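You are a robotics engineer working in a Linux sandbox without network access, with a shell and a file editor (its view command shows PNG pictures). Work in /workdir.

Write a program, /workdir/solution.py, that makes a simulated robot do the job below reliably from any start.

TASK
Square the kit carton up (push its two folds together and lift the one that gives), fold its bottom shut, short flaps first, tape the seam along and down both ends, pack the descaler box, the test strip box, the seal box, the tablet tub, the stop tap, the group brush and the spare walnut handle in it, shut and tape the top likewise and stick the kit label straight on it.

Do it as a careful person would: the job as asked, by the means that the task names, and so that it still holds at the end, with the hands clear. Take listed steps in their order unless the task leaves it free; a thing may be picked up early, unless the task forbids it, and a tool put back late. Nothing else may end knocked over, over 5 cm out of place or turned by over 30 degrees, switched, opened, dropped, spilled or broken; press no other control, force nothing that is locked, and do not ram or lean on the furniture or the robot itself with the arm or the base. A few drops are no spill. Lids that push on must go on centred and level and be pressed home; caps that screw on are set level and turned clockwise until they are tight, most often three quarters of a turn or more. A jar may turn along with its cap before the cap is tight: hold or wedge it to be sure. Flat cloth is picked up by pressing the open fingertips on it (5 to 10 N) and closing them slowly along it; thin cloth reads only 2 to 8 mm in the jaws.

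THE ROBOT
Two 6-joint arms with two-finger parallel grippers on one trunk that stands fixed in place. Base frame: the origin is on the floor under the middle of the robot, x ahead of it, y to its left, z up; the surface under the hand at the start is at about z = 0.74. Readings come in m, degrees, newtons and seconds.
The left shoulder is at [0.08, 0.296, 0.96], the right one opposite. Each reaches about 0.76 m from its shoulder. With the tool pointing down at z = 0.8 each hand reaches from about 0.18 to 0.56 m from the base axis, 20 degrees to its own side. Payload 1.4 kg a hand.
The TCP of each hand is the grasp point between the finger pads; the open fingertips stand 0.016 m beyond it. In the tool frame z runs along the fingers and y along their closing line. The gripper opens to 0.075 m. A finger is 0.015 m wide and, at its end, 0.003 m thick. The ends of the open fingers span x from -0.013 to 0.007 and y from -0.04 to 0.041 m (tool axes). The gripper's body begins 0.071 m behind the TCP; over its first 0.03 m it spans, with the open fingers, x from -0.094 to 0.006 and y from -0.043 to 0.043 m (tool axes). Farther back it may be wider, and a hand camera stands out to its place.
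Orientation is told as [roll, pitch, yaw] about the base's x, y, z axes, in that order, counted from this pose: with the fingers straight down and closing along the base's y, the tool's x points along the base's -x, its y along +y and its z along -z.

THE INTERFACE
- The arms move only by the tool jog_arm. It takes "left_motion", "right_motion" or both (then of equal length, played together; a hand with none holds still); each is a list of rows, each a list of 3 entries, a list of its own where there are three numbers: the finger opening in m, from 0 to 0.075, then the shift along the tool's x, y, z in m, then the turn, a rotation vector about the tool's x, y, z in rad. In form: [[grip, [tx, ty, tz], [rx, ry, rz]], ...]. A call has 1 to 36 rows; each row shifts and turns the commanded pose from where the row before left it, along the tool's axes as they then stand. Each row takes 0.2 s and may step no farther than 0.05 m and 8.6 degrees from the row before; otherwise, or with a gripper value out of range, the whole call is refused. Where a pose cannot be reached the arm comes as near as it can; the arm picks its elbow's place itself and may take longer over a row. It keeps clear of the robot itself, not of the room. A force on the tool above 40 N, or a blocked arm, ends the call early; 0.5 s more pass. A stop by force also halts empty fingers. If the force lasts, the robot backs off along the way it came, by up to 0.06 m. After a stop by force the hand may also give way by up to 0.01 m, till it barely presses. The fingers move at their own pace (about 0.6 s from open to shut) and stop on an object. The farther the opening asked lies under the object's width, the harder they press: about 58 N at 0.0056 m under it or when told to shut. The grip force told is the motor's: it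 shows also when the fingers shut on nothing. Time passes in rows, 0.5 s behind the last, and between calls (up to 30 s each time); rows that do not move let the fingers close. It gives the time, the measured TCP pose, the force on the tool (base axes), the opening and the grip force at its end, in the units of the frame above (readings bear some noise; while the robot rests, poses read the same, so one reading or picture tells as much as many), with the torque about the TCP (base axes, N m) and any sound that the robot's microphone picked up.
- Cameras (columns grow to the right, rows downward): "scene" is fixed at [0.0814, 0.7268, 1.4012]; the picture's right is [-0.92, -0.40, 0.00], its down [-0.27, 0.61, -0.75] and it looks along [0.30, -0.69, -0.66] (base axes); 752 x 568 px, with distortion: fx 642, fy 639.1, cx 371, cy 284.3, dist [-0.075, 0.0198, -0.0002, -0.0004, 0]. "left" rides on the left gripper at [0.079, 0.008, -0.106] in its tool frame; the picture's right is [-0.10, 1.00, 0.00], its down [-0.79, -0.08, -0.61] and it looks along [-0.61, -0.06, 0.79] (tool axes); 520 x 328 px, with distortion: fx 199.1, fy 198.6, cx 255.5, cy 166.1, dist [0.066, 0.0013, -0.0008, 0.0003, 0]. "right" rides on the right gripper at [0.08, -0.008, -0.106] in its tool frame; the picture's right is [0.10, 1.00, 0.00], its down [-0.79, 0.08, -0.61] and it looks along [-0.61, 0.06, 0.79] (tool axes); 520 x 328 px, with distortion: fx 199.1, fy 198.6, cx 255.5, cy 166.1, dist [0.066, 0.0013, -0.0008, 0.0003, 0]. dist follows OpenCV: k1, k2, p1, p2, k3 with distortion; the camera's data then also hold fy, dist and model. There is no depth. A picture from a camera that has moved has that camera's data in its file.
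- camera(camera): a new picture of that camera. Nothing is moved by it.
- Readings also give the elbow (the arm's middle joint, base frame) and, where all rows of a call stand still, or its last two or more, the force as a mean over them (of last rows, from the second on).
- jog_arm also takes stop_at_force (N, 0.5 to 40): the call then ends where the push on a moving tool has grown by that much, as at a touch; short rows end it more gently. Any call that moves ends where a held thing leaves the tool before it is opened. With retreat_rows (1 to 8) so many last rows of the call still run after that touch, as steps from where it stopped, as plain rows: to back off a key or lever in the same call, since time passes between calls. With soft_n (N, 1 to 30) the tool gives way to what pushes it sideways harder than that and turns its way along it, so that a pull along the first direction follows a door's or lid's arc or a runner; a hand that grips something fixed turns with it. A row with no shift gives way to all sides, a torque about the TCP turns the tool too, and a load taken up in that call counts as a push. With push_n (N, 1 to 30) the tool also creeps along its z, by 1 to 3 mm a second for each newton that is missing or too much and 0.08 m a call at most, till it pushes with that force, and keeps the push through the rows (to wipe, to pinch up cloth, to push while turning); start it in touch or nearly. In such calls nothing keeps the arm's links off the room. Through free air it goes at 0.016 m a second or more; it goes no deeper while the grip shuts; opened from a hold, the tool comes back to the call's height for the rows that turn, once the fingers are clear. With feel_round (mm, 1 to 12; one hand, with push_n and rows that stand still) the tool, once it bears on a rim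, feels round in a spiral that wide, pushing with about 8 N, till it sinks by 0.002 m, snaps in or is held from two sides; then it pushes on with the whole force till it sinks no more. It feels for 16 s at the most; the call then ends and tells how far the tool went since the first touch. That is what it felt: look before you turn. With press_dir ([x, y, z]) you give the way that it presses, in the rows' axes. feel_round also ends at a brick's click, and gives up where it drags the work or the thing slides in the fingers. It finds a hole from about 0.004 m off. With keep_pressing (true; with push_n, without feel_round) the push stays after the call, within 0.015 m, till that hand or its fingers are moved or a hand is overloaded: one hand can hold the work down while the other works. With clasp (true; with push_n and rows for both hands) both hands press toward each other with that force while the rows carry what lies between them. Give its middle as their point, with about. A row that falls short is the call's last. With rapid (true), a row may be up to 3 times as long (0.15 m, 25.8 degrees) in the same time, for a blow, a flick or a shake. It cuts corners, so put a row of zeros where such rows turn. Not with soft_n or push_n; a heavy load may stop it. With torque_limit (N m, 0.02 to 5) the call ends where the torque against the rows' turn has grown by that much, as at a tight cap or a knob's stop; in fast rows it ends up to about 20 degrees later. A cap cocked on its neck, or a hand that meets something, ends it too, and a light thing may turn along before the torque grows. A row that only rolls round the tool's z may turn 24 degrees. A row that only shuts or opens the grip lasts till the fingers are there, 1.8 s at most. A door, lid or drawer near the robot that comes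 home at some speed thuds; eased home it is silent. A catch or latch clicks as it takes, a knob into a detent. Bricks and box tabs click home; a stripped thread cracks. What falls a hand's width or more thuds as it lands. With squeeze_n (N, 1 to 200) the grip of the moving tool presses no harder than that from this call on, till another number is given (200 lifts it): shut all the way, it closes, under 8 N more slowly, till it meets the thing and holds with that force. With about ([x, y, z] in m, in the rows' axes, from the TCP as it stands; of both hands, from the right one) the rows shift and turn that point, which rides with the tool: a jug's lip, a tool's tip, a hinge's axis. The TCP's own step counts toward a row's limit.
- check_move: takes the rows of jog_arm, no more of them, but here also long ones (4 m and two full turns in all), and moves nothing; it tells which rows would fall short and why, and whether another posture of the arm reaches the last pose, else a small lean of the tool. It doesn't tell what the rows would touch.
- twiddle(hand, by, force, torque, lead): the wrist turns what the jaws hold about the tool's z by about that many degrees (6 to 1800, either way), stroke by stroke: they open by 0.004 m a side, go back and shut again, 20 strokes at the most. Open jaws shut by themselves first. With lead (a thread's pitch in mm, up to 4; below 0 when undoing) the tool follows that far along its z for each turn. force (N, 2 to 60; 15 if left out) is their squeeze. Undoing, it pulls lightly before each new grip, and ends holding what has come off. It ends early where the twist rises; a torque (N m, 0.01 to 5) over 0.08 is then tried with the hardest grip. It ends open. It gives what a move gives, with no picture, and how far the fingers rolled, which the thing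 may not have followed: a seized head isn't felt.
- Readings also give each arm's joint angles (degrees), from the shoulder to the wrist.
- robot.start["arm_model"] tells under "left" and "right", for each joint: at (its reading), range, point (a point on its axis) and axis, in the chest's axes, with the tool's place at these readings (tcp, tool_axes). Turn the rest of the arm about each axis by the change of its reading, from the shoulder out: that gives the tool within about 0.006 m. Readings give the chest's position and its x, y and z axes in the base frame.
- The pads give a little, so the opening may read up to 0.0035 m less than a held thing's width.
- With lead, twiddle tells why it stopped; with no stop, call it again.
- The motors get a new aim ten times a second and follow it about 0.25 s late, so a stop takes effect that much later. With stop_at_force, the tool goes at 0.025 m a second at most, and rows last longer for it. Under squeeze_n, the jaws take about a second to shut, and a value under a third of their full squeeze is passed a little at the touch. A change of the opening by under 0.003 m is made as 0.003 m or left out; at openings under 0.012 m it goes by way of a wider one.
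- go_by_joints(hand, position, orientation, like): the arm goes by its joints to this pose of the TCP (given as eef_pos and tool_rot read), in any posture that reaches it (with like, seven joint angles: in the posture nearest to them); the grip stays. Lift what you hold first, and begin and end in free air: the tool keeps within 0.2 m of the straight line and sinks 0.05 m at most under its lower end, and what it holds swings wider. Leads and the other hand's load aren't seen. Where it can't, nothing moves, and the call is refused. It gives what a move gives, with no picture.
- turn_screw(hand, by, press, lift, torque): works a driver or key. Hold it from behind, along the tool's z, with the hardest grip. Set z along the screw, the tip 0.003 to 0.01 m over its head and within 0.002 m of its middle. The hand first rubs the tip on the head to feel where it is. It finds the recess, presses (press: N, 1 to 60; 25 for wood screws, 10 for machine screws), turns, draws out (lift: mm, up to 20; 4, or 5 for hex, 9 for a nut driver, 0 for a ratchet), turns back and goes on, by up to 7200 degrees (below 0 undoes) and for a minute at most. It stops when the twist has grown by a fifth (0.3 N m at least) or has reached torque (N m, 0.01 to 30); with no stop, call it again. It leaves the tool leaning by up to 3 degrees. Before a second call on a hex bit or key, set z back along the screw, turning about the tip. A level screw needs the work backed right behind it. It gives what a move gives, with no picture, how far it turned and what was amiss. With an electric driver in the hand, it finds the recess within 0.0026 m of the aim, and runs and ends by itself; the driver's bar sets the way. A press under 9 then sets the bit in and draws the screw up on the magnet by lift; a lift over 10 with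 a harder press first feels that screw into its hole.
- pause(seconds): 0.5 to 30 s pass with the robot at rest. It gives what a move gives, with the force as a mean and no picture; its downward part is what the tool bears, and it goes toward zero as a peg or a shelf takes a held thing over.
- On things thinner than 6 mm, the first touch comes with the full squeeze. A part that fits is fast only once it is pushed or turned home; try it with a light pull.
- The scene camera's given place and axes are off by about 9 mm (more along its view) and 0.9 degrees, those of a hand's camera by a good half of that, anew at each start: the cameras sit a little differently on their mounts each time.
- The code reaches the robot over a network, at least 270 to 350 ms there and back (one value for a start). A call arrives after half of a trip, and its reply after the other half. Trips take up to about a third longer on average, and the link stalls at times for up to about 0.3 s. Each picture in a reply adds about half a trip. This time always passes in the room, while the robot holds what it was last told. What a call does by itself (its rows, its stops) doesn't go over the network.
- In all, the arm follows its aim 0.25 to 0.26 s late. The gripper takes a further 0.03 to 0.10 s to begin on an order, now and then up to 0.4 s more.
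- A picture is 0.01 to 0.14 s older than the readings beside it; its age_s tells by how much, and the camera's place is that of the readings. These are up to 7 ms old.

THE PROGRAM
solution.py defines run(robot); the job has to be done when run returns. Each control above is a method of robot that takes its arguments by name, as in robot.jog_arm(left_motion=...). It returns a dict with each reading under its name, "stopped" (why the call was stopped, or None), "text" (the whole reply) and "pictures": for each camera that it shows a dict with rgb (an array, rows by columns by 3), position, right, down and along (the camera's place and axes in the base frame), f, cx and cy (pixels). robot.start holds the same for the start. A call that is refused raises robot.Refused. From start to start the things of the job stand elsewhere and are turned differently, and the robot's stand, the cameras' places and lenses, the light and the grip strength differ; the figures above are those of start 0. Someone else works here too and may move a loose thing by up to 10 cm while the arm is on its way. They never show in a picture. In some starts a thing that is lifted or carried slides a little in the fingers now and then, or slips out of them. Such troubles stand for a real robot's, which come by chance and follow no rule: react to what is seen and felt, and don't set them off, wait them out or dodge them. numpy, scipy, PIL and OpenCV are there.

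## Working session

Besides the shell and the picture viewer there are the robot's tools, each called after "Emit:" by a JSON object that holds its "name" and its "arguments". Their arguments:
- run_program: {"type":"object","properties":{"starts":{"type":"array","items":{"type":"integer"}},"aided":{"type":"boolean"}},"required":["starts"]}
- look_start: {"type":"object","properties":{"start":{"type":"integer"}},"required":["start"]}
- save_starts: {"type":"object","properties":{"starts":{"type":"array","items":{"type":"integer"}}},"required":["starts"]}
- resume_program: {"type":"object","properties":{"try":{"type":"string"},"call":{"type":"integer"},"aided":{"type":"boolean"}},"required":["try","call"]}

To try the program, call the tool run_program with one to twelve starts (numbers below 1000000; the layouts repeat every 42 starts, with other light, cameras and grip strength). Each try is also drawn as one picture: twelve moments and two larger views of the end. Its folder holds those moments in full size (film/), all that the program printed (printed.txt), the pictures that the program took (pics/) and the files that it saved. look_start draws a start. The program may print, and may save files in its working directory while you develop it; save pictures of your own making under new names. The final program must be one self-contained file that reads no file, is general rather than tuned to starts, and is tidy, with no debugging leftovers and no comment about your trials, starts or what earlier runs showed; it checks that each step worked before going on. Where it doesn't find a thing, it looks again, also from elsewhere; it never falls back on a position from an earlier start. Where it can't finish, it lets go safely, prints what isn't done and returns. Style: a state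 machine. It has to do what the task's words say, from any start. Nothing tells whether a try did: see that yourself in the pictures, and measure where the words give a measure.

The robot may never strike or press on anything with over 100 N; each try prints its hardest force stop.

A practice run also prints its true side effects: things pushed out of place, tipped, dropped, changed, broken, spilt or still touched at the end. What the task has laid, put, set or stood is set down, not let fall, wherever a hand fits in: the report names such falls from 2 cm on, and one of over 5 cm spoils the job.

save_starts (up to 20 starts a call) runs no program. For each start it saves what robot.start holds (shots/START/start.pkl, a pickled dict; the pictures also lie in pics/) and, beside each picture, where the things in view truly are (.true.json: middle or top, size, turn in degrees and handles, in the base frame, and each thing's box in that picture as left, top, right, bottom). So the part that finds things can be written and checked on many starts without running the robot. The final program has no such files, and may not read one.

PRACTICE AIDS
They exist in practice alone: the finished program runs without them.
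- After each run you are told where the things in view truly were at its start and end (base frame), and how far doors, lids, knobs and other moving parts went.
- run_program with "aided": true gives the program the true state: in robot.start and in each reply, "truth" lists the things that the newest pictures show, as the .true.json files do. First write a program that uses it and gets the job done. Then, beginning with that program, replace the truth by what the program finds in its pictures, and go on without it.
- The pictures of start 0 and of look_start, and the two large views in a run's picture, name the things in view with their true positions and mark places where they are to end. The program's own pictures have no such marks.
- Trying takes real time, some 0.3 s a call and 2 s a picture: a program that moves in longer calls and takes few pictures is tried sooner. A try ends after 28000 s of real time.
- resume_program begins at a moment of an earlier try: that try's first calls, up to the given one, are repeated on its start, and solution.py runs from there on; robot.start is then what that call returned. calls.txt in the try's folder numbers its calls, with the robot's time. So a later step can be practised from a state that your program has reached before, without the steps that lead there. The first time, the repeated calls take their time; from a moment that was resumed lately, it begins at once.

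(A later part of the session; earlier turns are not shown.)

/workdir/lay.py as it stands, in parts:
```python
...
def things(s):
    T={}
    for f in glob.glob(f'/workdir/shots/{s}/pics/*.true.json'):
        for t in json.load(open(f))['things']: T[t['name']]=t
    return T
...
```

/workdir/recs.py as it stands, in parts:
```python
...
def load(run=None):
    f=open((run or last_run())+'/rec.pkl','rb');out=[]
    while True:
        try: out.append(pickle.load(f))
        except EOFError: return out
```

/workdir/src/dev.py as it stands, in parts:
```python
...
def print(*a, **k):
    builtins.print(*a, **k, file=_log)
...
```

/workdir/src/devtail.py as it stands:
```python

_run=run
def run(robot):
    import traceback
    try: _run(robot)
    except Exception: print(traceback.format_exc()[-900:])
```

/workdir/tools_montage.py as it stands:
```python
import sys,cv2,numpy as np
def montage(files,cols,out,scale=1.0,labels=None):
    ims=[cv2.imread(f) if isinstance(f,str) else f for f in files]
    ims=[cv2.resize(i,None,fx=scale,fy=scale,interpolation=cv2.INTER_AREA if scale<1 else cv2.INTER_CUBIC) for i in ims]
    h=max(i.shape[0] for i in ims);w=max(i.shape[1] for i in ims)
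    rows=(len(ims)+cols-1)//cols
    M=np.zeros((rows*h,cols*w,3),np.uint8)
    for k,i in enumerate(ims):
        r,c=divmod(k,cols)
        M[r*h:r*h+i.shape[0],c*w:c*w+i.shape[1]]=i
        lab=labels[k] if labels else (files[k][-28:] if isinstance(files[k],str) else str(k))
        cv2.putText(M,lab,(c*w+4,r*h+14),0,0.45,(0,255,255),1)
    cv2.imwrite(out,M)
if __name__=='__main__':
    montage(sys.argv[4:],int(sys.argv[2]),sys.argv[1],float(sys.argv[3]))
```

```bash
cd /workdir && ls -la . src exp && cat src/ORDER mk.sh l.sh v.sh
```

```text
.:
total 96
drwxr-xr-x 10 agent agent  4096 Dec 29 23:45 .
drwxr-xr-x 22 root  root   4096 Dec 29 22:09 ..
drwxr-xr-x  2 agent agent  4096 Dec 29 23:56 __pycache__
-rw-r--r--  1 agent agent   569 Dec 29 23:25 camlib.py
-rw-r--r--  1 agent agent  1217 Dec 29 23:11 crop.py
drwxr-xr-x  2 agent agent  4096 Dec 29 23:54 exp
-rw-r--r--  1 agent agent   537 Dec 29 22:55 kin.py
-rwxr-xr-x  1 agent agent   248 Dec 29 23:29 l.sh
-rw-r--r--  1 agent agent  1667 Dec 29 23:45 lay.py
-rwxr-xr-x  1 agent agent   218 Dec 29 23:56 mk.sh
drwxr-xr-x  2 agent agent  4096 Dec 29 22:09 pics
-rw-r--r--  1 agent agent   328 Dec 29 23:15 recs.py
drwxr-xr-x 24 agent agent  4096 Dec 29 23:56 runs
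drwxr-xr-x 22 agent agent  4096 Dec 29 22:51 shots
-rw-r--r--  1 agent agent 12897 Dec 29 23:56 solution.py
drwxr-xr-x  2 agent agent  4096 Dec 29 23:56 src
drwxr-xr-x  3 agent agent  4096 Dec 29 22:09 start0
drwxr-xr-x  2 agent agent  4096 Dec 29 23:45 tmp
-rw-r--r--  1 agent agent   796 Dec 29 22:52 tools_montage.py
-rwxr-xr-x  1 agent agent   260 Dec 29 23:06 v.sh

exp:
total 60
drwxr-xr-x  2 agent agent 4096 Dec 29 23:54 .
drwxr-xr-x 10 agent agent 4096 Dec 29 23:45 ..
-rw-r--r--  1 agent agent 1442 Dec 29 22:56 e1.py
-rw-r--r--  1 agent agent 1553 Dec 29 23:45 e10.py
-rw-r--r--  1 agent agent  553 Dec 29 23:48 e11.py
-rw-r--r--  1 agent agent 2034 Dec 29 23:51 e12.py
-rw-r--r--  1 agent agent 2192 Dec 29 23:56 e13.py
-rw-r--r--  1 agent agent 1604 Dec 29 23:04 e2.py
-rw-r--r--  1 agent agent 1750 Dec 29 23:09 e3.py
-rw-r--r--  1 agent agent 1696 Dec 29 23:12 e4.py
-rw-r--r--  1 agent agent 1970 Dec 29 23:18 e5.py
-rw-r--r--  1 agent agent 1210 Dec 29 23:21 e6.py
-rw-r--r--  1 agent agent 1094 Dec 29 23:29 e7.py
-rw-r--r--  1 agent agent 1581 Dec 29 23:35 e8.py
-rw-r--r--  1 agent agent 2451 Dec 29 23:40 e9.py

src:
total 32
drwxr-xr-x  2 agent agent 4096 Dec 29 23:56 .
drwxr-xr-x 10 agent agent 4096 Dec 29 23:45 ..
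-rw-r--r--  1 agent agent   18 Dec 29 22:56 ORDER
-rw-r--r--  1 agent agent 4652 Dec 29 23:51 core.py
-rw-r--r--  1 agent agent 2443 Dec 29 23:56 dev.py
-rw-r--r--  1 agent agent  127 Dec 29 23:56 devtail.py
-rw-r--r--  1 agent agent 3483 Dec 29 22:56 motion.py
core.py
motion.py
#!/bin/bash
# usage: mk.sh exp.py  -> solution.py from the parts plus an experiment
cd /workdir; cat $(cat src/ORDER | sed 's#^#src/#') src/dev.py "$@" src/devtail.py > solution.py && python3 -m py_compile solution.py
#!/bin/bash
# l.sh [n] : logs of the newest n runs (or $R)
for R in ${R:-$(ls -d /workdir/runs/* | sort -V | tail -${1:-1})}; do echo "== $(basename $R)"; cut -c1-${W:-220} $R/log.txt | tail -${T:-400}; grep -v '^$' $R/printed.txt | tail -12; done
#!/bin/bash
# v.sh out cols scale glob...   montage from the newest run (or $R)
R=${R:-$(ls -d /workdir/runs/* | sort -V | tail -1)}; o=$1; c=$2; s=$3; shift 3
cd $R; python3 /workdir/tools_montage.py /workdir/tmp/$o.png $c $s $(for g in "$@"; do ls $g; done)
```

```bash
cd /workdir && cat src/core.py src/motion.py src/dev.py src/devtail.py
```

```text
import numpy as np
import cv2
from scipy.optimize import least_squares
from scipy.spatial.transform import Rotation as Rot

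# ---------------------------------------------------------------- geometry

X, Y, Z = np.eye(3)
DOWN = np.diag([-1.0, 1.0, -1.0])
HANDS = ("left", "right")
SIDE = {"left": 1.0, "right": -1.0}


def vec(*a):
    return np.array(a, float)


def unit(v):
    return np.asarray(v, float) / np.linalg.norm(v)


def turn(axis, degrees):
    return Rot.from_rotvec(unit(axis) * np.radians(degrees)).as_matrix()


def rpy(roll, pitch, yaw):
    return Rot.from_euler("xyz", [roll, pitch, yaw], degrees=True).as_matrix() @ DOWN


def rotvec(R):
    return Rot.from_matrix(R).as_rotvec()


def angle_between(Ra, Rb):
    return np.degrees(np.linalg.norm(rotvec(Ra.T @ Rb)))


def wrap(degrees, period=360.0):
    return (degrees + period / 2) % period - period / 2


def heading(degrees):
    return vec(np.cos(np.radians(degrees)), np.sin(np.radians(degrees)), 0)


def bearing(v):
    return np.degrees(np.arctan2(v[1], v[0]))


def tool_axes(z, x):
    """Tool frame with the fingers along z and its x as near to the given x as can be."""
    z = unit(z)
    x = unit(x - np.dot(x, z) * z)
    return np.column_stack([x, np.cross(z, x), z])


# ---------------------------------------------------------------- arm kinematics

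UPPER, FORE, FORE_BEND, LINK = 0.264, np.hypot(0.245, 0.06), np.arctan2(0.06, 0.245), 0.0743
WRIST_TO_TCP = vec(0.044, 0, 0.166)
LIMITS = np.array([[-148, 173], [-88, 118], [2, 175], [-88, 88], [2, 178], [-118, 118]], float)


def arm_base(hand):
    return vec(0.06, 0.3 * SIDE[hand], 0.96)


def forward(hand, q, chain=False):
    """TCP place and axes from the six joint angles; with chain, also shoulder, elbow and wrist."""
    s = SIDE[hand]
    a = np.radians(q)
    out = heading(-s * q[0])
    normal = np.cross(Z, out)
    way = lambda t: np.sin(t) * out + np.cos(t) * Z
    shoulder = arm_base(hand) + 0.02 * out
    elbow = shoulder + UPPER * way(a[1])
    knuckle = elbow + FORE * way(a[1] + a[2] - FORE_BEND)
    pitch = a[1] + a[2] + a[3]
    link, x0 = way(pitch), way(pitch + np.pi / 2)
    wrist = knuckle + LINK * link
    swing = s * (a[4] - np.pi / 2)
    z = np.cos(swing) * link + np.sin(swing) * normal
    y0 = np.cross(z, x0)
    x = np.cos(a[5]) * x0 - s * np.sin(a[5]) * y0
    R = np.column_stack([x, np.cross(z, x), z])
    p = wrist + R @ WRIST_TO_TCP
    return (p, R, [shoulder, elbow, knuckle, wrist]) if chain else (p, R)


def inverse(hand, p, R):
    """Joint angles for a TCP pose, limits not heeded; None beyond the arm's length."""
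    s = SIDE[hand]
    w = p - R @ WRIST_TO_TCP - arm_base(hand)
    out = heading(bearing(w))
    normal = vec(-out[1], out[0], 0)
    z = R[:, 2]
    swing = np.arcsin(np.clip(z @ normal, -1, 1))
    pitch = np.arctan2(z @ out, z[2]) % (2 * np.pi)
    r = w @ out - 0.02 - LINK * np.sin(pitch)
    h = w[2] - LINK * np.cos(pitch)
    c = (r * r + h * h - UPPER ** 2 - FORE ** 2) / (2 * UPPER * FORE)
    if abs(c) > 1:
        return None
    bend = np.arccos(c)
    lift = np.arctan2(r, h) - np.arctan2(FORE * np.sin(bend), UPPER + FORE * np.cos(bend))
    elbow = bend + FORE_BEND
    x0 = np.cos(pitch) * out - np.sin(pitch) * Z
    roll = np.arctan2(-s * (R[:, 0] @ np.cross(z, x0)), R[:, 0] @ x0)
    return vec(-s * bearing(w), np.degrees(lift), np.degrees(elbow), wrap(np.degrees(pitch - lift - elbow)),
               90 + s * np.degrees(swing), np.degrees(roll))


def slack(hand, p, R):
    """Degrees left to the nearest joint limit or to the stretched arm; below 0 when out of reach."""
    q = inverse(hand, p, R)
    if q is None:
        return -50.0
    return min((q - LIMITS[:, 0]).min(), (LIMITS[:, 1] - q).min(), q[2] - 24)


def jacobian(hand, q, point=None):
    """Motion of a point that rides with the tool (the TCP by default), and turn, per radian of each joint."""
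    p, R = forward(hand, q)
    point = p if point is None else point
    local = R.T @ (point - p)
    columns = []
    for step in np.eye(6) * 0.05:
        p1, R1 = forward(hand, q + step)
        columns.append(np.r_[p1 + R1 @ local - point, rotvec(R1 @ R.T)] / np.radians(0.05))
    return np.array(columns).T


STIFFNESS = vec(80, 80, 80, 10, 10, 10)


def loaded(hand, pose, *loads):
    """The pose to ask for, so that the soft joints come to rest at the given pose while the hand
    exerts these (point, force) loads."""
    q = inverse(hand, *pose)
    if q is None:
        return pose
    torque = sum(jacobian(hand, q, point)[:3].T @ force for point, force in loads)
    return forward(hand, q + np.degrees(torque / STIFFNESS))


# ---------------------------------------------------------------- moving the arms

class Trouble(Exception):
    """A step did not work."""


def line(start, end, step=0.03, turn_step=7.0, count=None):
    """Poses from start (left out) to end on a straight line."""
    (pa, Ra), (pb, Rb) = start, end
    rv = rotvec(Ra.T @ Rb)
    n = count or int(np.ceil(max(np.linalg.norm(pb - pa) / step, np.degrees(np.linalg.norm(rv)) / turn_step, 1)))
    return [(pa + (pb - pa) * k / n, Ra @ Rot.from_rotvec(rv * k / n).as_matrix()) for k in range(1, n + 1)]


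def resample(start, poses, step, turn_step):
    out = []
    for pose in poses:
        out += line(out[-1] if out else start, pose, step, turn_step)
    return out


class Rig:
    """The two arms, moved along paths of poses in the frame of their readings."""

    def __init__(self, robot):
        self.robot = robot
        self.last = robot.start
        self.aim = {h: self.pose(h) for h in HANDS}
        self.grip = {h: min(0.075, float(self.last[h + "_finger_gap"])) for h in HANDS}

    def pose(self, hand):
        return vec(*self.last[hand + "_eef_pos"]), rpy(*self.last[hand + "_tool_rot"])

    def joints(self, hand):
        return np.delete(vec(*self.last[hand + "_joint angles"]), 2)

    def force(self, hand):
        return vec(*self.last.get(hand + "_mean force", self.last[hand + "_contact_force"]))

    def gap(self, hand):
        return self.last[hand + "_finger_gap"]

    def rows(self, hand, poses):
        p, R = self.aim[hand]
        rows = []
        for pose in poses:
            if len(pose) > 2:
                self.grip[hand] = pose[2]
            rows.append([float(self.grip[hand]), (R.T @ (pose[0] - p)).tolist(), rotvec(R.T @ pose[1]).tolist()])
            p, R = pose[:2]
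        self.aim[hand] = (p, R)
        return rows

    def play(self, paths, **options):
        """Runs the rows of one or both hands; returns why it was stopped, or None."""
        n = max(len(path) for path in paths.values())
        paths = {h: list(path) + [path[-1][:2]] * (n - len(path)) for h, path in paths.items()}
        for k in range(0, n, 36):
            motion = {h + "_motion": self.rows(h, path[k:k + 36]) for h, path in paths.items()}
            self.last = self.robot.jog_arm(**motion, **options)
            if self.last["stopped"]:
                for h in paths:
                    self.aim[h] = self.pose(h)
                return self.last["stopped"]
        return None

    def move(self, hand, *poses, step=0.03, turn_step=7.0, **options):
        return self.play({hand: resample(self.aim[hand], poses, step, turn_step)}, **options)

    def swing_path(self, hand, pose):
        """Poses on the way to a pose with all joints turning evenly."""
        qa, qb = inverse(hand, *self.aim[hand]), inverse(hand, *pose)
        for n in range(1, 200):
            path = [forward(hand, qa + (qb - qa) * k / n) for k in range(n + 1)]
            if all(np.linalg.norm(a[0] - b[0]) < 0.045 and angle_between(a[1], b[1]) < 8.3
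                   for a, b in zip(path, path[1:])):
                return path[1:]

    def swing(self, **poses):
        return self.play({h: self.swing_path(h, pose) for h, pose in poses.items()})

    def set_grip(self, hand, gap, **options):
        return self.play({hand: [self.aim[hand] + (gap,)]}, **options)

    def picture(self, camera):
        self.last = self.robot.camera(camera=camera)
        return self.last["pictures"][camera]


import builtins, sys, pickle
_log = open("log.txt", "w", buffering=1)
def print(*a, **k):
    builtins.print(*a, **k, file=_log)
def euler(R):
    return Rot.from_matrix(R @ DOWN).as_euler("xyz", degrees=True)
def show(rig, tag="", hands=HANDS):
    s=f"{rig.last['time_s']:.1f} {tag}"
    for h in hands:
        p,R=rig.pose(h);a,A=rig.aim[h]
        s+=f" | {h[0]} {p.round(3)} off{((p-a)*1000).round(0).astype(int)} {angle_between(R,A):.0f}d F{rig.force(h).round(0).astype(int)} g{rig.gap(h)*1000:.0f}"
    print(s,rig.last['stopped'] or "",*[f"{k}={v}" for k,v in rig.last.items() if 'sound' in k or 'heard' in k])
def truth(rig):
    return {t['name']:t for t in rig.last.get('truth',[])}
def parts(rig):
    T=truth(rig);s="   "
    if 'kit carton' in T: t=T['kit carton'];s+=f"C{t['centre']} y{t['yaw']:.0f} t{t['tilt']:.0f} "
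    w=[T[n]['now'] if 'back' not in n else 180-T[n]['now'] for n in T if n.endswith(' wall')]
    if w: s+=f"th={w[0]:.1f} "
    for n in sorted(T):
        if 'flap' in n and abs(T[n]['now'])>=1: s+="".join(w[0] for w in n.split()[2:4])+f"={T[n]['now']:.0f} "
    print(s)
np.set_printoptions(suppress=True,linewidth=200,precision=4)
def lookat(hand,target,dist,az,el,roll=0):
    """tool pose whose camera looks at target (upper part of picture), from azimuth az (direction of view) and elevation el"""
    v=np.cos(np.radians(el))*heading(az)-np.sin(np.radians(el))*Z
    R=turn(v,roll)@tool_axes(v,-Z if el<80 else -heading(az))@turn(Y,12)
    cam=target-dist*v
    return cam-R@vec(0.08,0,-0.106),R
_play=Rig.play
_rec=open("rec.pkl","wb")
def _rplay(self,paths,**o):
    for h,P in paths.items():
        k=[slack(h,*p[:2]) for p in P];i=int(np.argmin(k))
        if k[i]<0.5: print('!! reach',h,i,len(P),round(k[i],1),P[i][0].round(3),inverse(h,*P[i][:2]))
    r=_play(self,paths,**o)
    pickle.dump(dict(aim=dict(self.aim),opt=o,**{k:v for k,v in self.last.items() if k not in('pictures','text')}),_rec);_rec.flush()
    return r
Rig.play=_rplay
import os
def start_no():
    return int(os.path.basename(os.getcwd()).split('start')[-1])
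def theta(rig):
    T=truth(rig);w=[T[n]['now'] if 'back' not in n else 180-T[n]['now'] for n in T if n.endswith(' wall')]
    return w[0] if w else None
def front(rig):
    T=truth(rig)
    if 'kit carton' in T: t=T['kit carton'];return vec(*t['centre']),t['yaw']
    t=T['kit carton inside'];return vec(*t['top'])+0.045*heading(t['yaw']+90)-0.086*Z,t['yaw']

_run=run
def run(robot):
    import traceback
    try: _run(robot)
    except Exception: print(traceback.format_exc()[-900:])
```

```bash
cd /workdir && cat exp/e13.py; cat exp/e4.py
```

```text
def run(robot):
    rig=Rig(robot)
    u=-Y;w=X
    def tool(tip,tilt,pitch=0):
        z=turn(u,pitch)@(-np.cos(np.radians(tilt))*Z+np.sin(np.radians(tilt))*u)
        R=tool_axes(z,-w);return tip-0.016*z,R
    def pin(tip):
        z=unit(-Z+np.tan(np.radians(24))*w+np.tan(np.radians(20))*u)
        return tip-0.016*z,tool_axes(z,-u)
    rig.grip={'left':0.0,'right':0.0}
    def go(A,B,n=5): rig.play({'left':line(rig.aim['left'],A,count=n),'right':line(rig.aim['right'],B,count=n)})
    c=vec(*truth(rig)['kit carton']['centre']);c[2]=0.74
    lf=c-0.12*u;rf=c+0.29*u
    E=lf+0.09*u-0.137*w
    R0=rf+0.02*u-0.04*w
    rig.swing(left=pin(E-0.012*w+0.06*Z),right=tool(R0+0.07*Z,-12))
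    P0=E-0.012*w
    go(loaded('left',pin(P0),(P0,-2*Z)),tool(R0,-12),8);show(rig,'table');z0=rig.pose('left')[0][2]
    rig.move('left',pin(P0+0.025*Z))
    dz=z0-pin(P0)[0][2];cmd=P0+(dz+0.006)*Z
    for k in range(4):
        rig.move('left',pin(cmd+k*0.007*w),step=0.004);h=rig.pose('left')[0][2]-z0;show(rig,f'h {h:.4f}',['left']);parts(rig)
        cmd[2]+=0.7*(0.007-h)
    rig.picture('left')
    P1=cmd+0.021*w;P1[2]=0.744+dz
    rig.move('left',loaded('left',pin(P1),(P1,-6*Z)),step=0.004);show(rig,f"pinned {rig.pose('left')[0][2]-z0:.4f}",['left']);parts(rig)
    rig.picture('left')
    rig.picture('scene')
    c,yw=front(rig);c[2]=0.74;u2=heading(yw);w2=np.cross(Z,u2)
    hinge=c+0.12*u2+0.004*Z-0.06*w2
    arc=lambda th:hinge+0.17*(np.cos(np.radians(th))*u2+np.sin(np.radians(th))*Z)
    def B(th,P):
        tip=arc(th)+0.003*u-0.010*Z
        return loaded('right',tool(tip,-12,np.interp(th,[20,90],[0,15])),(tip,P*unit(E-tip)))
    for top in (15,30,45,60):
        t=theta(rig)
        p,R=B(t,0)
        rig.move('right',(p+0.02*u,R));rig.move('right',B(t,4),step=0.008)
        rig.move('right',*[B(th,4) for th in np.arange(t,top+.1,2.)]);show(rig,f'top {top}');parts(rig)
        for th in np.arange(top-8,0,-8):
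            rig.move('right',B(th,2),step=0.008);print('    cmd',th,'th',theta(rig),truth(rig).get('kit carton',{}).get('tilt'))
            if theta(rig)>th+8: break
        p,R=rig.aim['right'];rig.move('right',(p+0.03*u,R));parts(rig)
    rig.picture('scene')
def run(robot):
    rig=Rig(robot)
    g=truth(rig)['blue tape gun'];G=turn(Z,g['yaw']);hp=vec(*g['handles'][0])
    t=np.radians(40)
    Rt=tool_axes(vec(np.sin(t),0,-np.cos(t)),-X); pt=vec(0.025,0,-0.006)   # tool in gun frame (origin handle centre)
    roller=vec(0.235,-0.033,0);com=vec(0.115,0.01,0)
    P=(hp+G@pt,G@Rt)
    rig.swing(right=(P[0]+0.08*Z,P[1]),left=lookat('left',vec(0.50,-0.09,0.79),0.32,-80,30))
    rig.move('right',P,step=0.015)
    rig.set_grip('right',0)
    rig.move('right',(P[0]+0.13*Z,P[1]),step=0.015)
    def gun(p,alpha,F=0*Z,az=200):
        u=heading(az);a=np.radians(alpha)
        xg=-(np.cos(a)*u+np.sin(a)*Z);zg=np.cross(Z,u)
        G=np.column_stack([xg,np.cross(zg,xg),zg])
        return loaded('right',(p+G@(pt-roller),G@Rt),(p+G@(com-roller),4*Z),(p,F))
    def rep(tag):
        show(rig,tag,['right']);g=truth(rig).get('blue tape gun');p,R=rig.pose('right');G=R@Rt.T
        print('   roller',(p+G@(roller-pt)).round(4),'zg',G[:,2].round(2),'alpha',np.degrees(np.arcsin(-G[2,0])).round(0),g and (g['centre'],g['yaw'],g['tilt']))
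    u=heading(200);p0=vec(0.56,-0.08,0.754+0.0115)
    rig.swing(right=gun(p0+0.06*Z,50));rep('up')
    rig.move('right',gun(p0+0.01*Z,50),step=0.01);rep('near');rig.picture('left')
    for f in (3,6,10):
        rig.move('right',gun(p0,50,-f*Z),step=0.01);rep(str(f))
    rig.picture('left')
    for d,a in ((0.03,50),(0.06,30),(0.09,15),(0.12,45),(0.13,80)):
        rig.move('right',gun(p0+d*u,a,-10*Z+2*u),step=0.01,turn_step=3);rep(str(d));parts(rig)
        rig.picture('left')
    rig.picture('scene')
    rig.move('right',gun(p0+0.13*u+0.05*Z,80),step=0.01);rep('lift');rig.picture('left');rig.picture('scene')
```

View /workdir/start0/pics/000_scene.png

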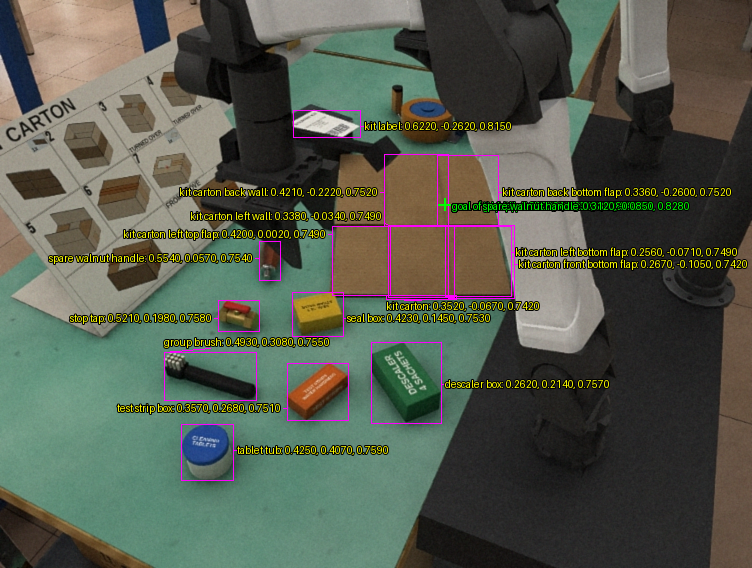

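```bash
cd /workdir && cat lay.py camlib.py crop.py && python3 - <<'E'
import json
d=json.load(open('shots/14/pics/000_scene.true.json')) if __import__('os').path.exists('shots/14/pics/000_scene.true.json') else None
import glob
print(glob.glob('shots/14/**',recursive=True))
if d:
    for t in (d if isinstance(d,list) else d.get('things',d)): print(t)
E
```

```text
import json,glob,numpy as np
def things(s):
    T={}
    for f in glob.glob(f'/workdir/shots/{s}/pics/*.true.json'):
        for t in json.load(open(f))['things']: T[t['name']]=t
    return T
ITEMS=['descaler box','test strip box','seal box','tablet tub','stop tap','group brush','spare walnut handle']
if __name__=='__main__':
    import cv2
    ims=[]
    for s in range(20):
        T=things(s);im=np.full((330,400,3),255,np.uint8)
        px=lambda p:(int(200-p[1]*330),int(325-p[0]*330))
        def rect(c,a,b,yaw,col,th=-1):
            u=np.array([np.cos(np.radians(yaw)),np.sin(np.radians(yaw))]);v=np.array([-u[1],u[0]]);c=np.array(c[:2])
            P=np.array([px(c+i*a/2*u+j*b/2*v) for i,j in((1,1),(1,-1),(-1,-1),(-1,1))])
            cv2.fillPoly(im,[P],col) if th<0 else cv2.polylines(im,[P],True,col,th)
        for x in np.arange(0,1,.1): cv2.line(im,px((x,-.6)),px((x,.6)),(230,230,230))
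        for y in np.arange(-.6,.61,.1): cv2.line(im,px((0,y)),px((1,y)),(230,230,230))
        rect((0.03,0),0.26,0.9,0,(90,90,90))
        if 'kit carton' in T:
            t=T['kit carton'];y=t['yaw'];u=np.array([np.cos(np.radians(y)),np.sin(np.radians(y))])
            rect(np.array(t['centre'][:2])+0.085*u,0.41,0.274,y,(120,170,210))
        for n,col in zip(ITEMS+['kit label','blue tape gun'],[(0,130,0),(0,120,255),(0,220,220),(255,80,0),(0,0,255),(0,0,0),(30,50,130),(180,180,180),(200,120,60)]):
            if n in T: t=T[n];rect(t['centre'],t['size'][0],t['size'][1],t['yaw'],col)
        cv2.putText(im,str(s),(5,20),0,.7,(0,0,0),2);ims.append(im)
    cv2.imwrite('/workdir/tmp/lay.png',np.vstack([np.hstack(ims[i:i+5]) for i in range(0,20,5)]))
import json,cv2,numpy as np
def cam(f): return json.load(open(f))
def Kd(c): return np.array([[c['f'],0,c['cx']],[0,c['fy'],c['cy']],[0,0,1]]),np.array(c['dist'],float)
def ray(c,uv):
    x=cv2.undistortPoints(np.array([[uv]],float),*Kd(c))[0,0]
    return np.array(c['position']),np.array([c['right'],c['down'],c['along']]).T@np.r_[x,1]
def proj(c,P):
    X=(np.atleast_2d(P)-c['position'])@np.array([c['right'],c['down'],c['along']]).T
    return cv2.projectPoints(X,np.zeros(3),np.zeros(3),*Kd(c))[0][:,0]
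def onz(c,uv,z):
    o,d=ray(c,uv);return o+d*(z-o[2])/d[2]
import sys,cv2,glob,os,json,numpy as np
from tools_montage import montage
# crop.py out cols scale x y z halfwidth_m glob...   crop round a world point in each picture
out,cols,scale=sys.argv[1],int(sys.argv[2]),float(sys.argv[3]);P=np.array(list(map(float,sys.argv[4:7])));hw=float(sys.argv[7])
R=os.environ.get('R') or sorted(glob.glob('/workdir/runs/*'),key=lambda s:int(os.path.basename(s).split('_')[0]))[-1]
ims=[];labs=[]
for g in sys.argv[8:]:
  for f in sorted(glob.glob(R+'/pics/'+g+'.png'),key=lambda s:int(os.path.basename(s).split('_')[0])):
    if os.path.basename(f).startswith('000'): continue
    c=json.load(open(f[:-4]+'.json'));im=cv2.imread(f)
    d=P-c['position'];z=d@c['along'];x=int(c['cx']+c['f']*(d@c['right'])/z);y=int(c['cy']+c['f']*(d@c['down'])/z);r=max(20,min(260,int(abs(c['f']*hw/z))))
    x=int(np.clip(x,0,im.shape[1]));y=int(np.clip(y,0,im.shape[0]))
    B=cv2.copyMakeBorder(im,300,300,300,300,0)[300+y-r*3//4:300+y+r*3//4,300+x-r:300+x+r]
    if 'scene' not in f and c['down'][2]>0: B=cv2.rotate(B,cv2.ROTATE_180)
    ims.append(cv2.resize(B,(400,300),interpolation=cv2.INTER_CUBIC));labs.append(os.path.basename(f)[:-4])
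montage(ims,cols,'/workdir/tmp/'+out+'.png',scale,labs)
['shots/14/', 'shots/14/start.pkl', 'shots/14/pics', 'shots/14/pics/000_scene.png', 'shots/14/pics/000_left.json', 'shots/14/pics/000_left.png', 'shots/14/pics/000_scene.json', 'shots/14/pics/000_scene.true.json', 'shots/14/pics/000_right.true.json', 'shots/14/pics/000_right.png', 'shots/14/pics/000_left.true.json', 'shots/14/pics/000_right.json']
{'name': 'kit carton', 'centre': [0.415, -0.025, 0.742], 'size': [0.24, 0.101, 0.004], 'yaw': -90.0, 'tilt': 0, 'foot_top_z': [0.74, 0.743]}
{'name': 'descaler box', 'centre': [0.626, 0.173, 0.757], 'size': [0.095, 0.048, 0.034], 'yaw': 66.0, 'tilt': 0, 'foot_top_z': [0.74, 0.774], 'box': [333, 162, 365, 210]}
{'name': 'kit carton inside', 'top': [0.37, -0.025, 0.828], 'size': [0.228, 0.158], 'yaw': -90.0}
{'name': 'test strip box', 'centre': [0.344, 0.323, 0.751], 'size': [0.075, 0.034, 0.022], 'yaw': -66.0, 'tilt': 0, 'foot_top_z': [0.74, 0.762], 'box': [187, 200, 206, 220]}
{'name': 'seal box', 'centre': [0.538, 0.19, 0.753], 'size': [0.06, 0.05, 0.026], 'yaw': -97.0, 'tilt': 0, 'foot_top_z': [0.74, 0.766], 'box': [288, 183, 325, 220]}
{'name': 'tablet tub', 'centre': [0.43, 0.33, 0.759], 'size': [0.052, 0.052, 0.039], 'yaw': 130.0, 'tilt': 0, 'foot_top_z': [0.74, 0.779]}
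{'name': 'stop tap', 'centre': [0.59, 0.268, 0.758], 'size': [0.052, 0.024, 0.036], 'yaw': 49.0, 'tilt': 0, 'foot_top_z': [0.74, 0.776], 'box': [299, 154, 317, 181]}
{'name': 'group brush', 'centre': [0.644, 0.07, 0.755], 'size': [0.127, 0.022, 0.03], 'yaw': -170.0, 'tilt': 0, 'foot_top_z': [0.74, 0.77], 'box': [360, 195, 410, 238]}
{'name': 'spare walnut handle', 'centre': [0.637, -0.099, 0.754], 'size': [0.115, 0.032, 0.028], 'yaw': 162.0, 'tilt': 0, 'foot_top_z': [0.74, 0.768], 'box': [409, 259, 472, 285]}
{'name': 'kit label', 'centre': [0.645, -0.25, 0.815], 'size': [0.076, 0.114, 0.0], 'yaw': -90.0, 'tilt': 0, 'foot_top_z': [0.814, 0.816], 'box': [466, 278, 552, 348]}
{'name': 'kit carton back bottom flap', 'centre': [0.321, -0.195, 0.752], 'handles': [[0.286, -0.234, 0.752]], 'moves': 'turns', 'axis': [0.0, -1.0, 0.0], 'pivot': [0.364, -0.195, 0.752], 'now': 0.0, 'shut_open': [90.0, 0.0], 'box': [258, 345, 389, 495]}
{'name': 'kit carton front bottom flap', 'centre': [0.321, -0.025, 0.742], 'handles': [[0.286, 0.014, 0.742]], 'moves': 'turns', 'axis': [0.0, 1.0, 0.0], 'pivot': [0.364, -0.025, 0.742], 'now': 0.0, 'shut_open': [90.0, 0.0], 'box': [212, 301, 303, 405]}
{'name': 'kit carton left bottom flap', 'centre': [0.325, 0.01, 0.749], 'handles': [[0.29, -0.017, 0.75]], 'moves': 'turns', 'axis': [0.0, -1.0, 0.03], 'pivot': [0.368, 0.01, 0.749], 'now': 0.0, 'shut_open': [90.0, 0.0], 'box': [213, 296, 304, 368]}
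{'name': 'kit carton right bottom flap', 'centre': [0.325, -0.23, 0.745], 'handles': [[0.29, -0.203, 0.744]], 'moves': 'turns', 'axis': [0.0, 1.0, -0.03], 'pivot': [0.368, -0.23, 0.745], 'now': -0.0, 'shut_open': [90.0, 0.0], 'box': [343, 461, 389, 494]}
{'name': 'kit carton back wall', 'centre': [0.415, -0.195, 0.752], 'moves': 'turns', 'axis': [-1.0, 0.0, 0.0], 'pivot': [0.415, -0.315, 0.75], 'now': 178.0, 'shut_open': [90.0, 0.0], 'box': [302, 312, 445, 461]}
{'name': 'kit carton left wall', 'centre': [0.415, 0.01, 0.749], 'moves': 'turns', 'axis': [-1.0, 0.0, 0.0], 'pivot': [0.415, -0.075, 0.75], 'now': 2.0, 'shut_open': [90.0, 0.0], 'box': [261, 251, 351, 341]}
```

```bash
cd /workdir && python3 lay.py && python3 - <<'E'
from lay import *
for s in range(20):
    T=things(s);c=T.get('kit carton');g=T.get('blue tape gun');l=T.get('kit label')
    print(s,c and (c['centre'][:2],c['yaw']),'gun',g and (g['centre'][:2],g['yaw']),'lab',l and (l['centre'][:2],l['yaw']))
print(set(k for s in range(20) for k in things(s)))
E
```

```text
0 ([0.352, -0.067], -66.0) gun None lab ([0.622, -0.262], -102.0)
1 ([0.437, 0.005], -101.0) gun None lab ([0.681, -0.22], -67.0)
2 ([0.34, -0.031], -90.0) gun None lab ([0.664, -0.272], -71.0)
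3 ([0.34, -0.158], -80.0) gun None lab ([0.566, -0.343], -116.0)
4 ([0.461, -0.027], -89.0) gun None lab ([0.681, -0.254], -68.0)
5 ([0.42, -0.071], -87.0) gun None lab ([0.605, -0.296], -90.0)
6 ([0.465, 0.025], -90.0) gun ([0.493, -0.396], 2.0) lab ([0.695, -0.2], -90.0)
7 ([0.316, -0.034], -95.0) gun None lab ([0.642, -0.277], -76.0)
8 ([0.315, -0.025], -90.0) gun None lab ([0.545, -0.25], -90.0)
9 ([0.377, -0.065], -89.0) gun None lab ([0.67, -0.294], -120.0)
10 ([0.365, -0.075], -90.0) gun None lab ([0.595, -0.3], -90.0)
11 ([0.436, 0.006], -87.0) gun None lab ([0.695, -0.2], -90.0)
12 ([0.396, -0.022], -107.0) gun None lab ([0.596, -0.195], -75.0)
13 ([0.422, 0.036], -62.0) gun None lab ([0.753, -0.19], -86.0)
14 ([0.415, -0.025], -90.0) gun None lab ([0.645, -0.25], -90.0)
15 ([0.409, -0.051], -82.0) gun None lab ([0.678, -0.277], -103.0)
16 ([0.32, -0.033], -81.0) gun None lab ([0.531, -0.234], -91.0)
17 ([0.365, -0.125], -90.0) gun None lab ([0.595, -0.35], -90.0)
18 ([0.412, -0.003], -81.0) gun None lab ([0.63, -0.268], -75.0)
19 ([0.409, -0.005], -90.0) gun None lab ([0.645, -0.2], -90.0)
{'kit carton inside', 'kit carton front top flap', 'group brush', 'kit carton left wall', 'spare walnut handle', 'kit carton left bottom flap', 'kit carton left top flap', 'descaler box', 'kit carton right wall', 'tablet tub', 'kit carton back top flap', 'kit label', 'stop tap', 'kit carton back bottom flap', 'kit carton', 'seal box', 'kit carton front bottom flap', 'test strip box', 'kit carton back wall', 'kit carton right bottom flap', 'blue tape gun'}
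```

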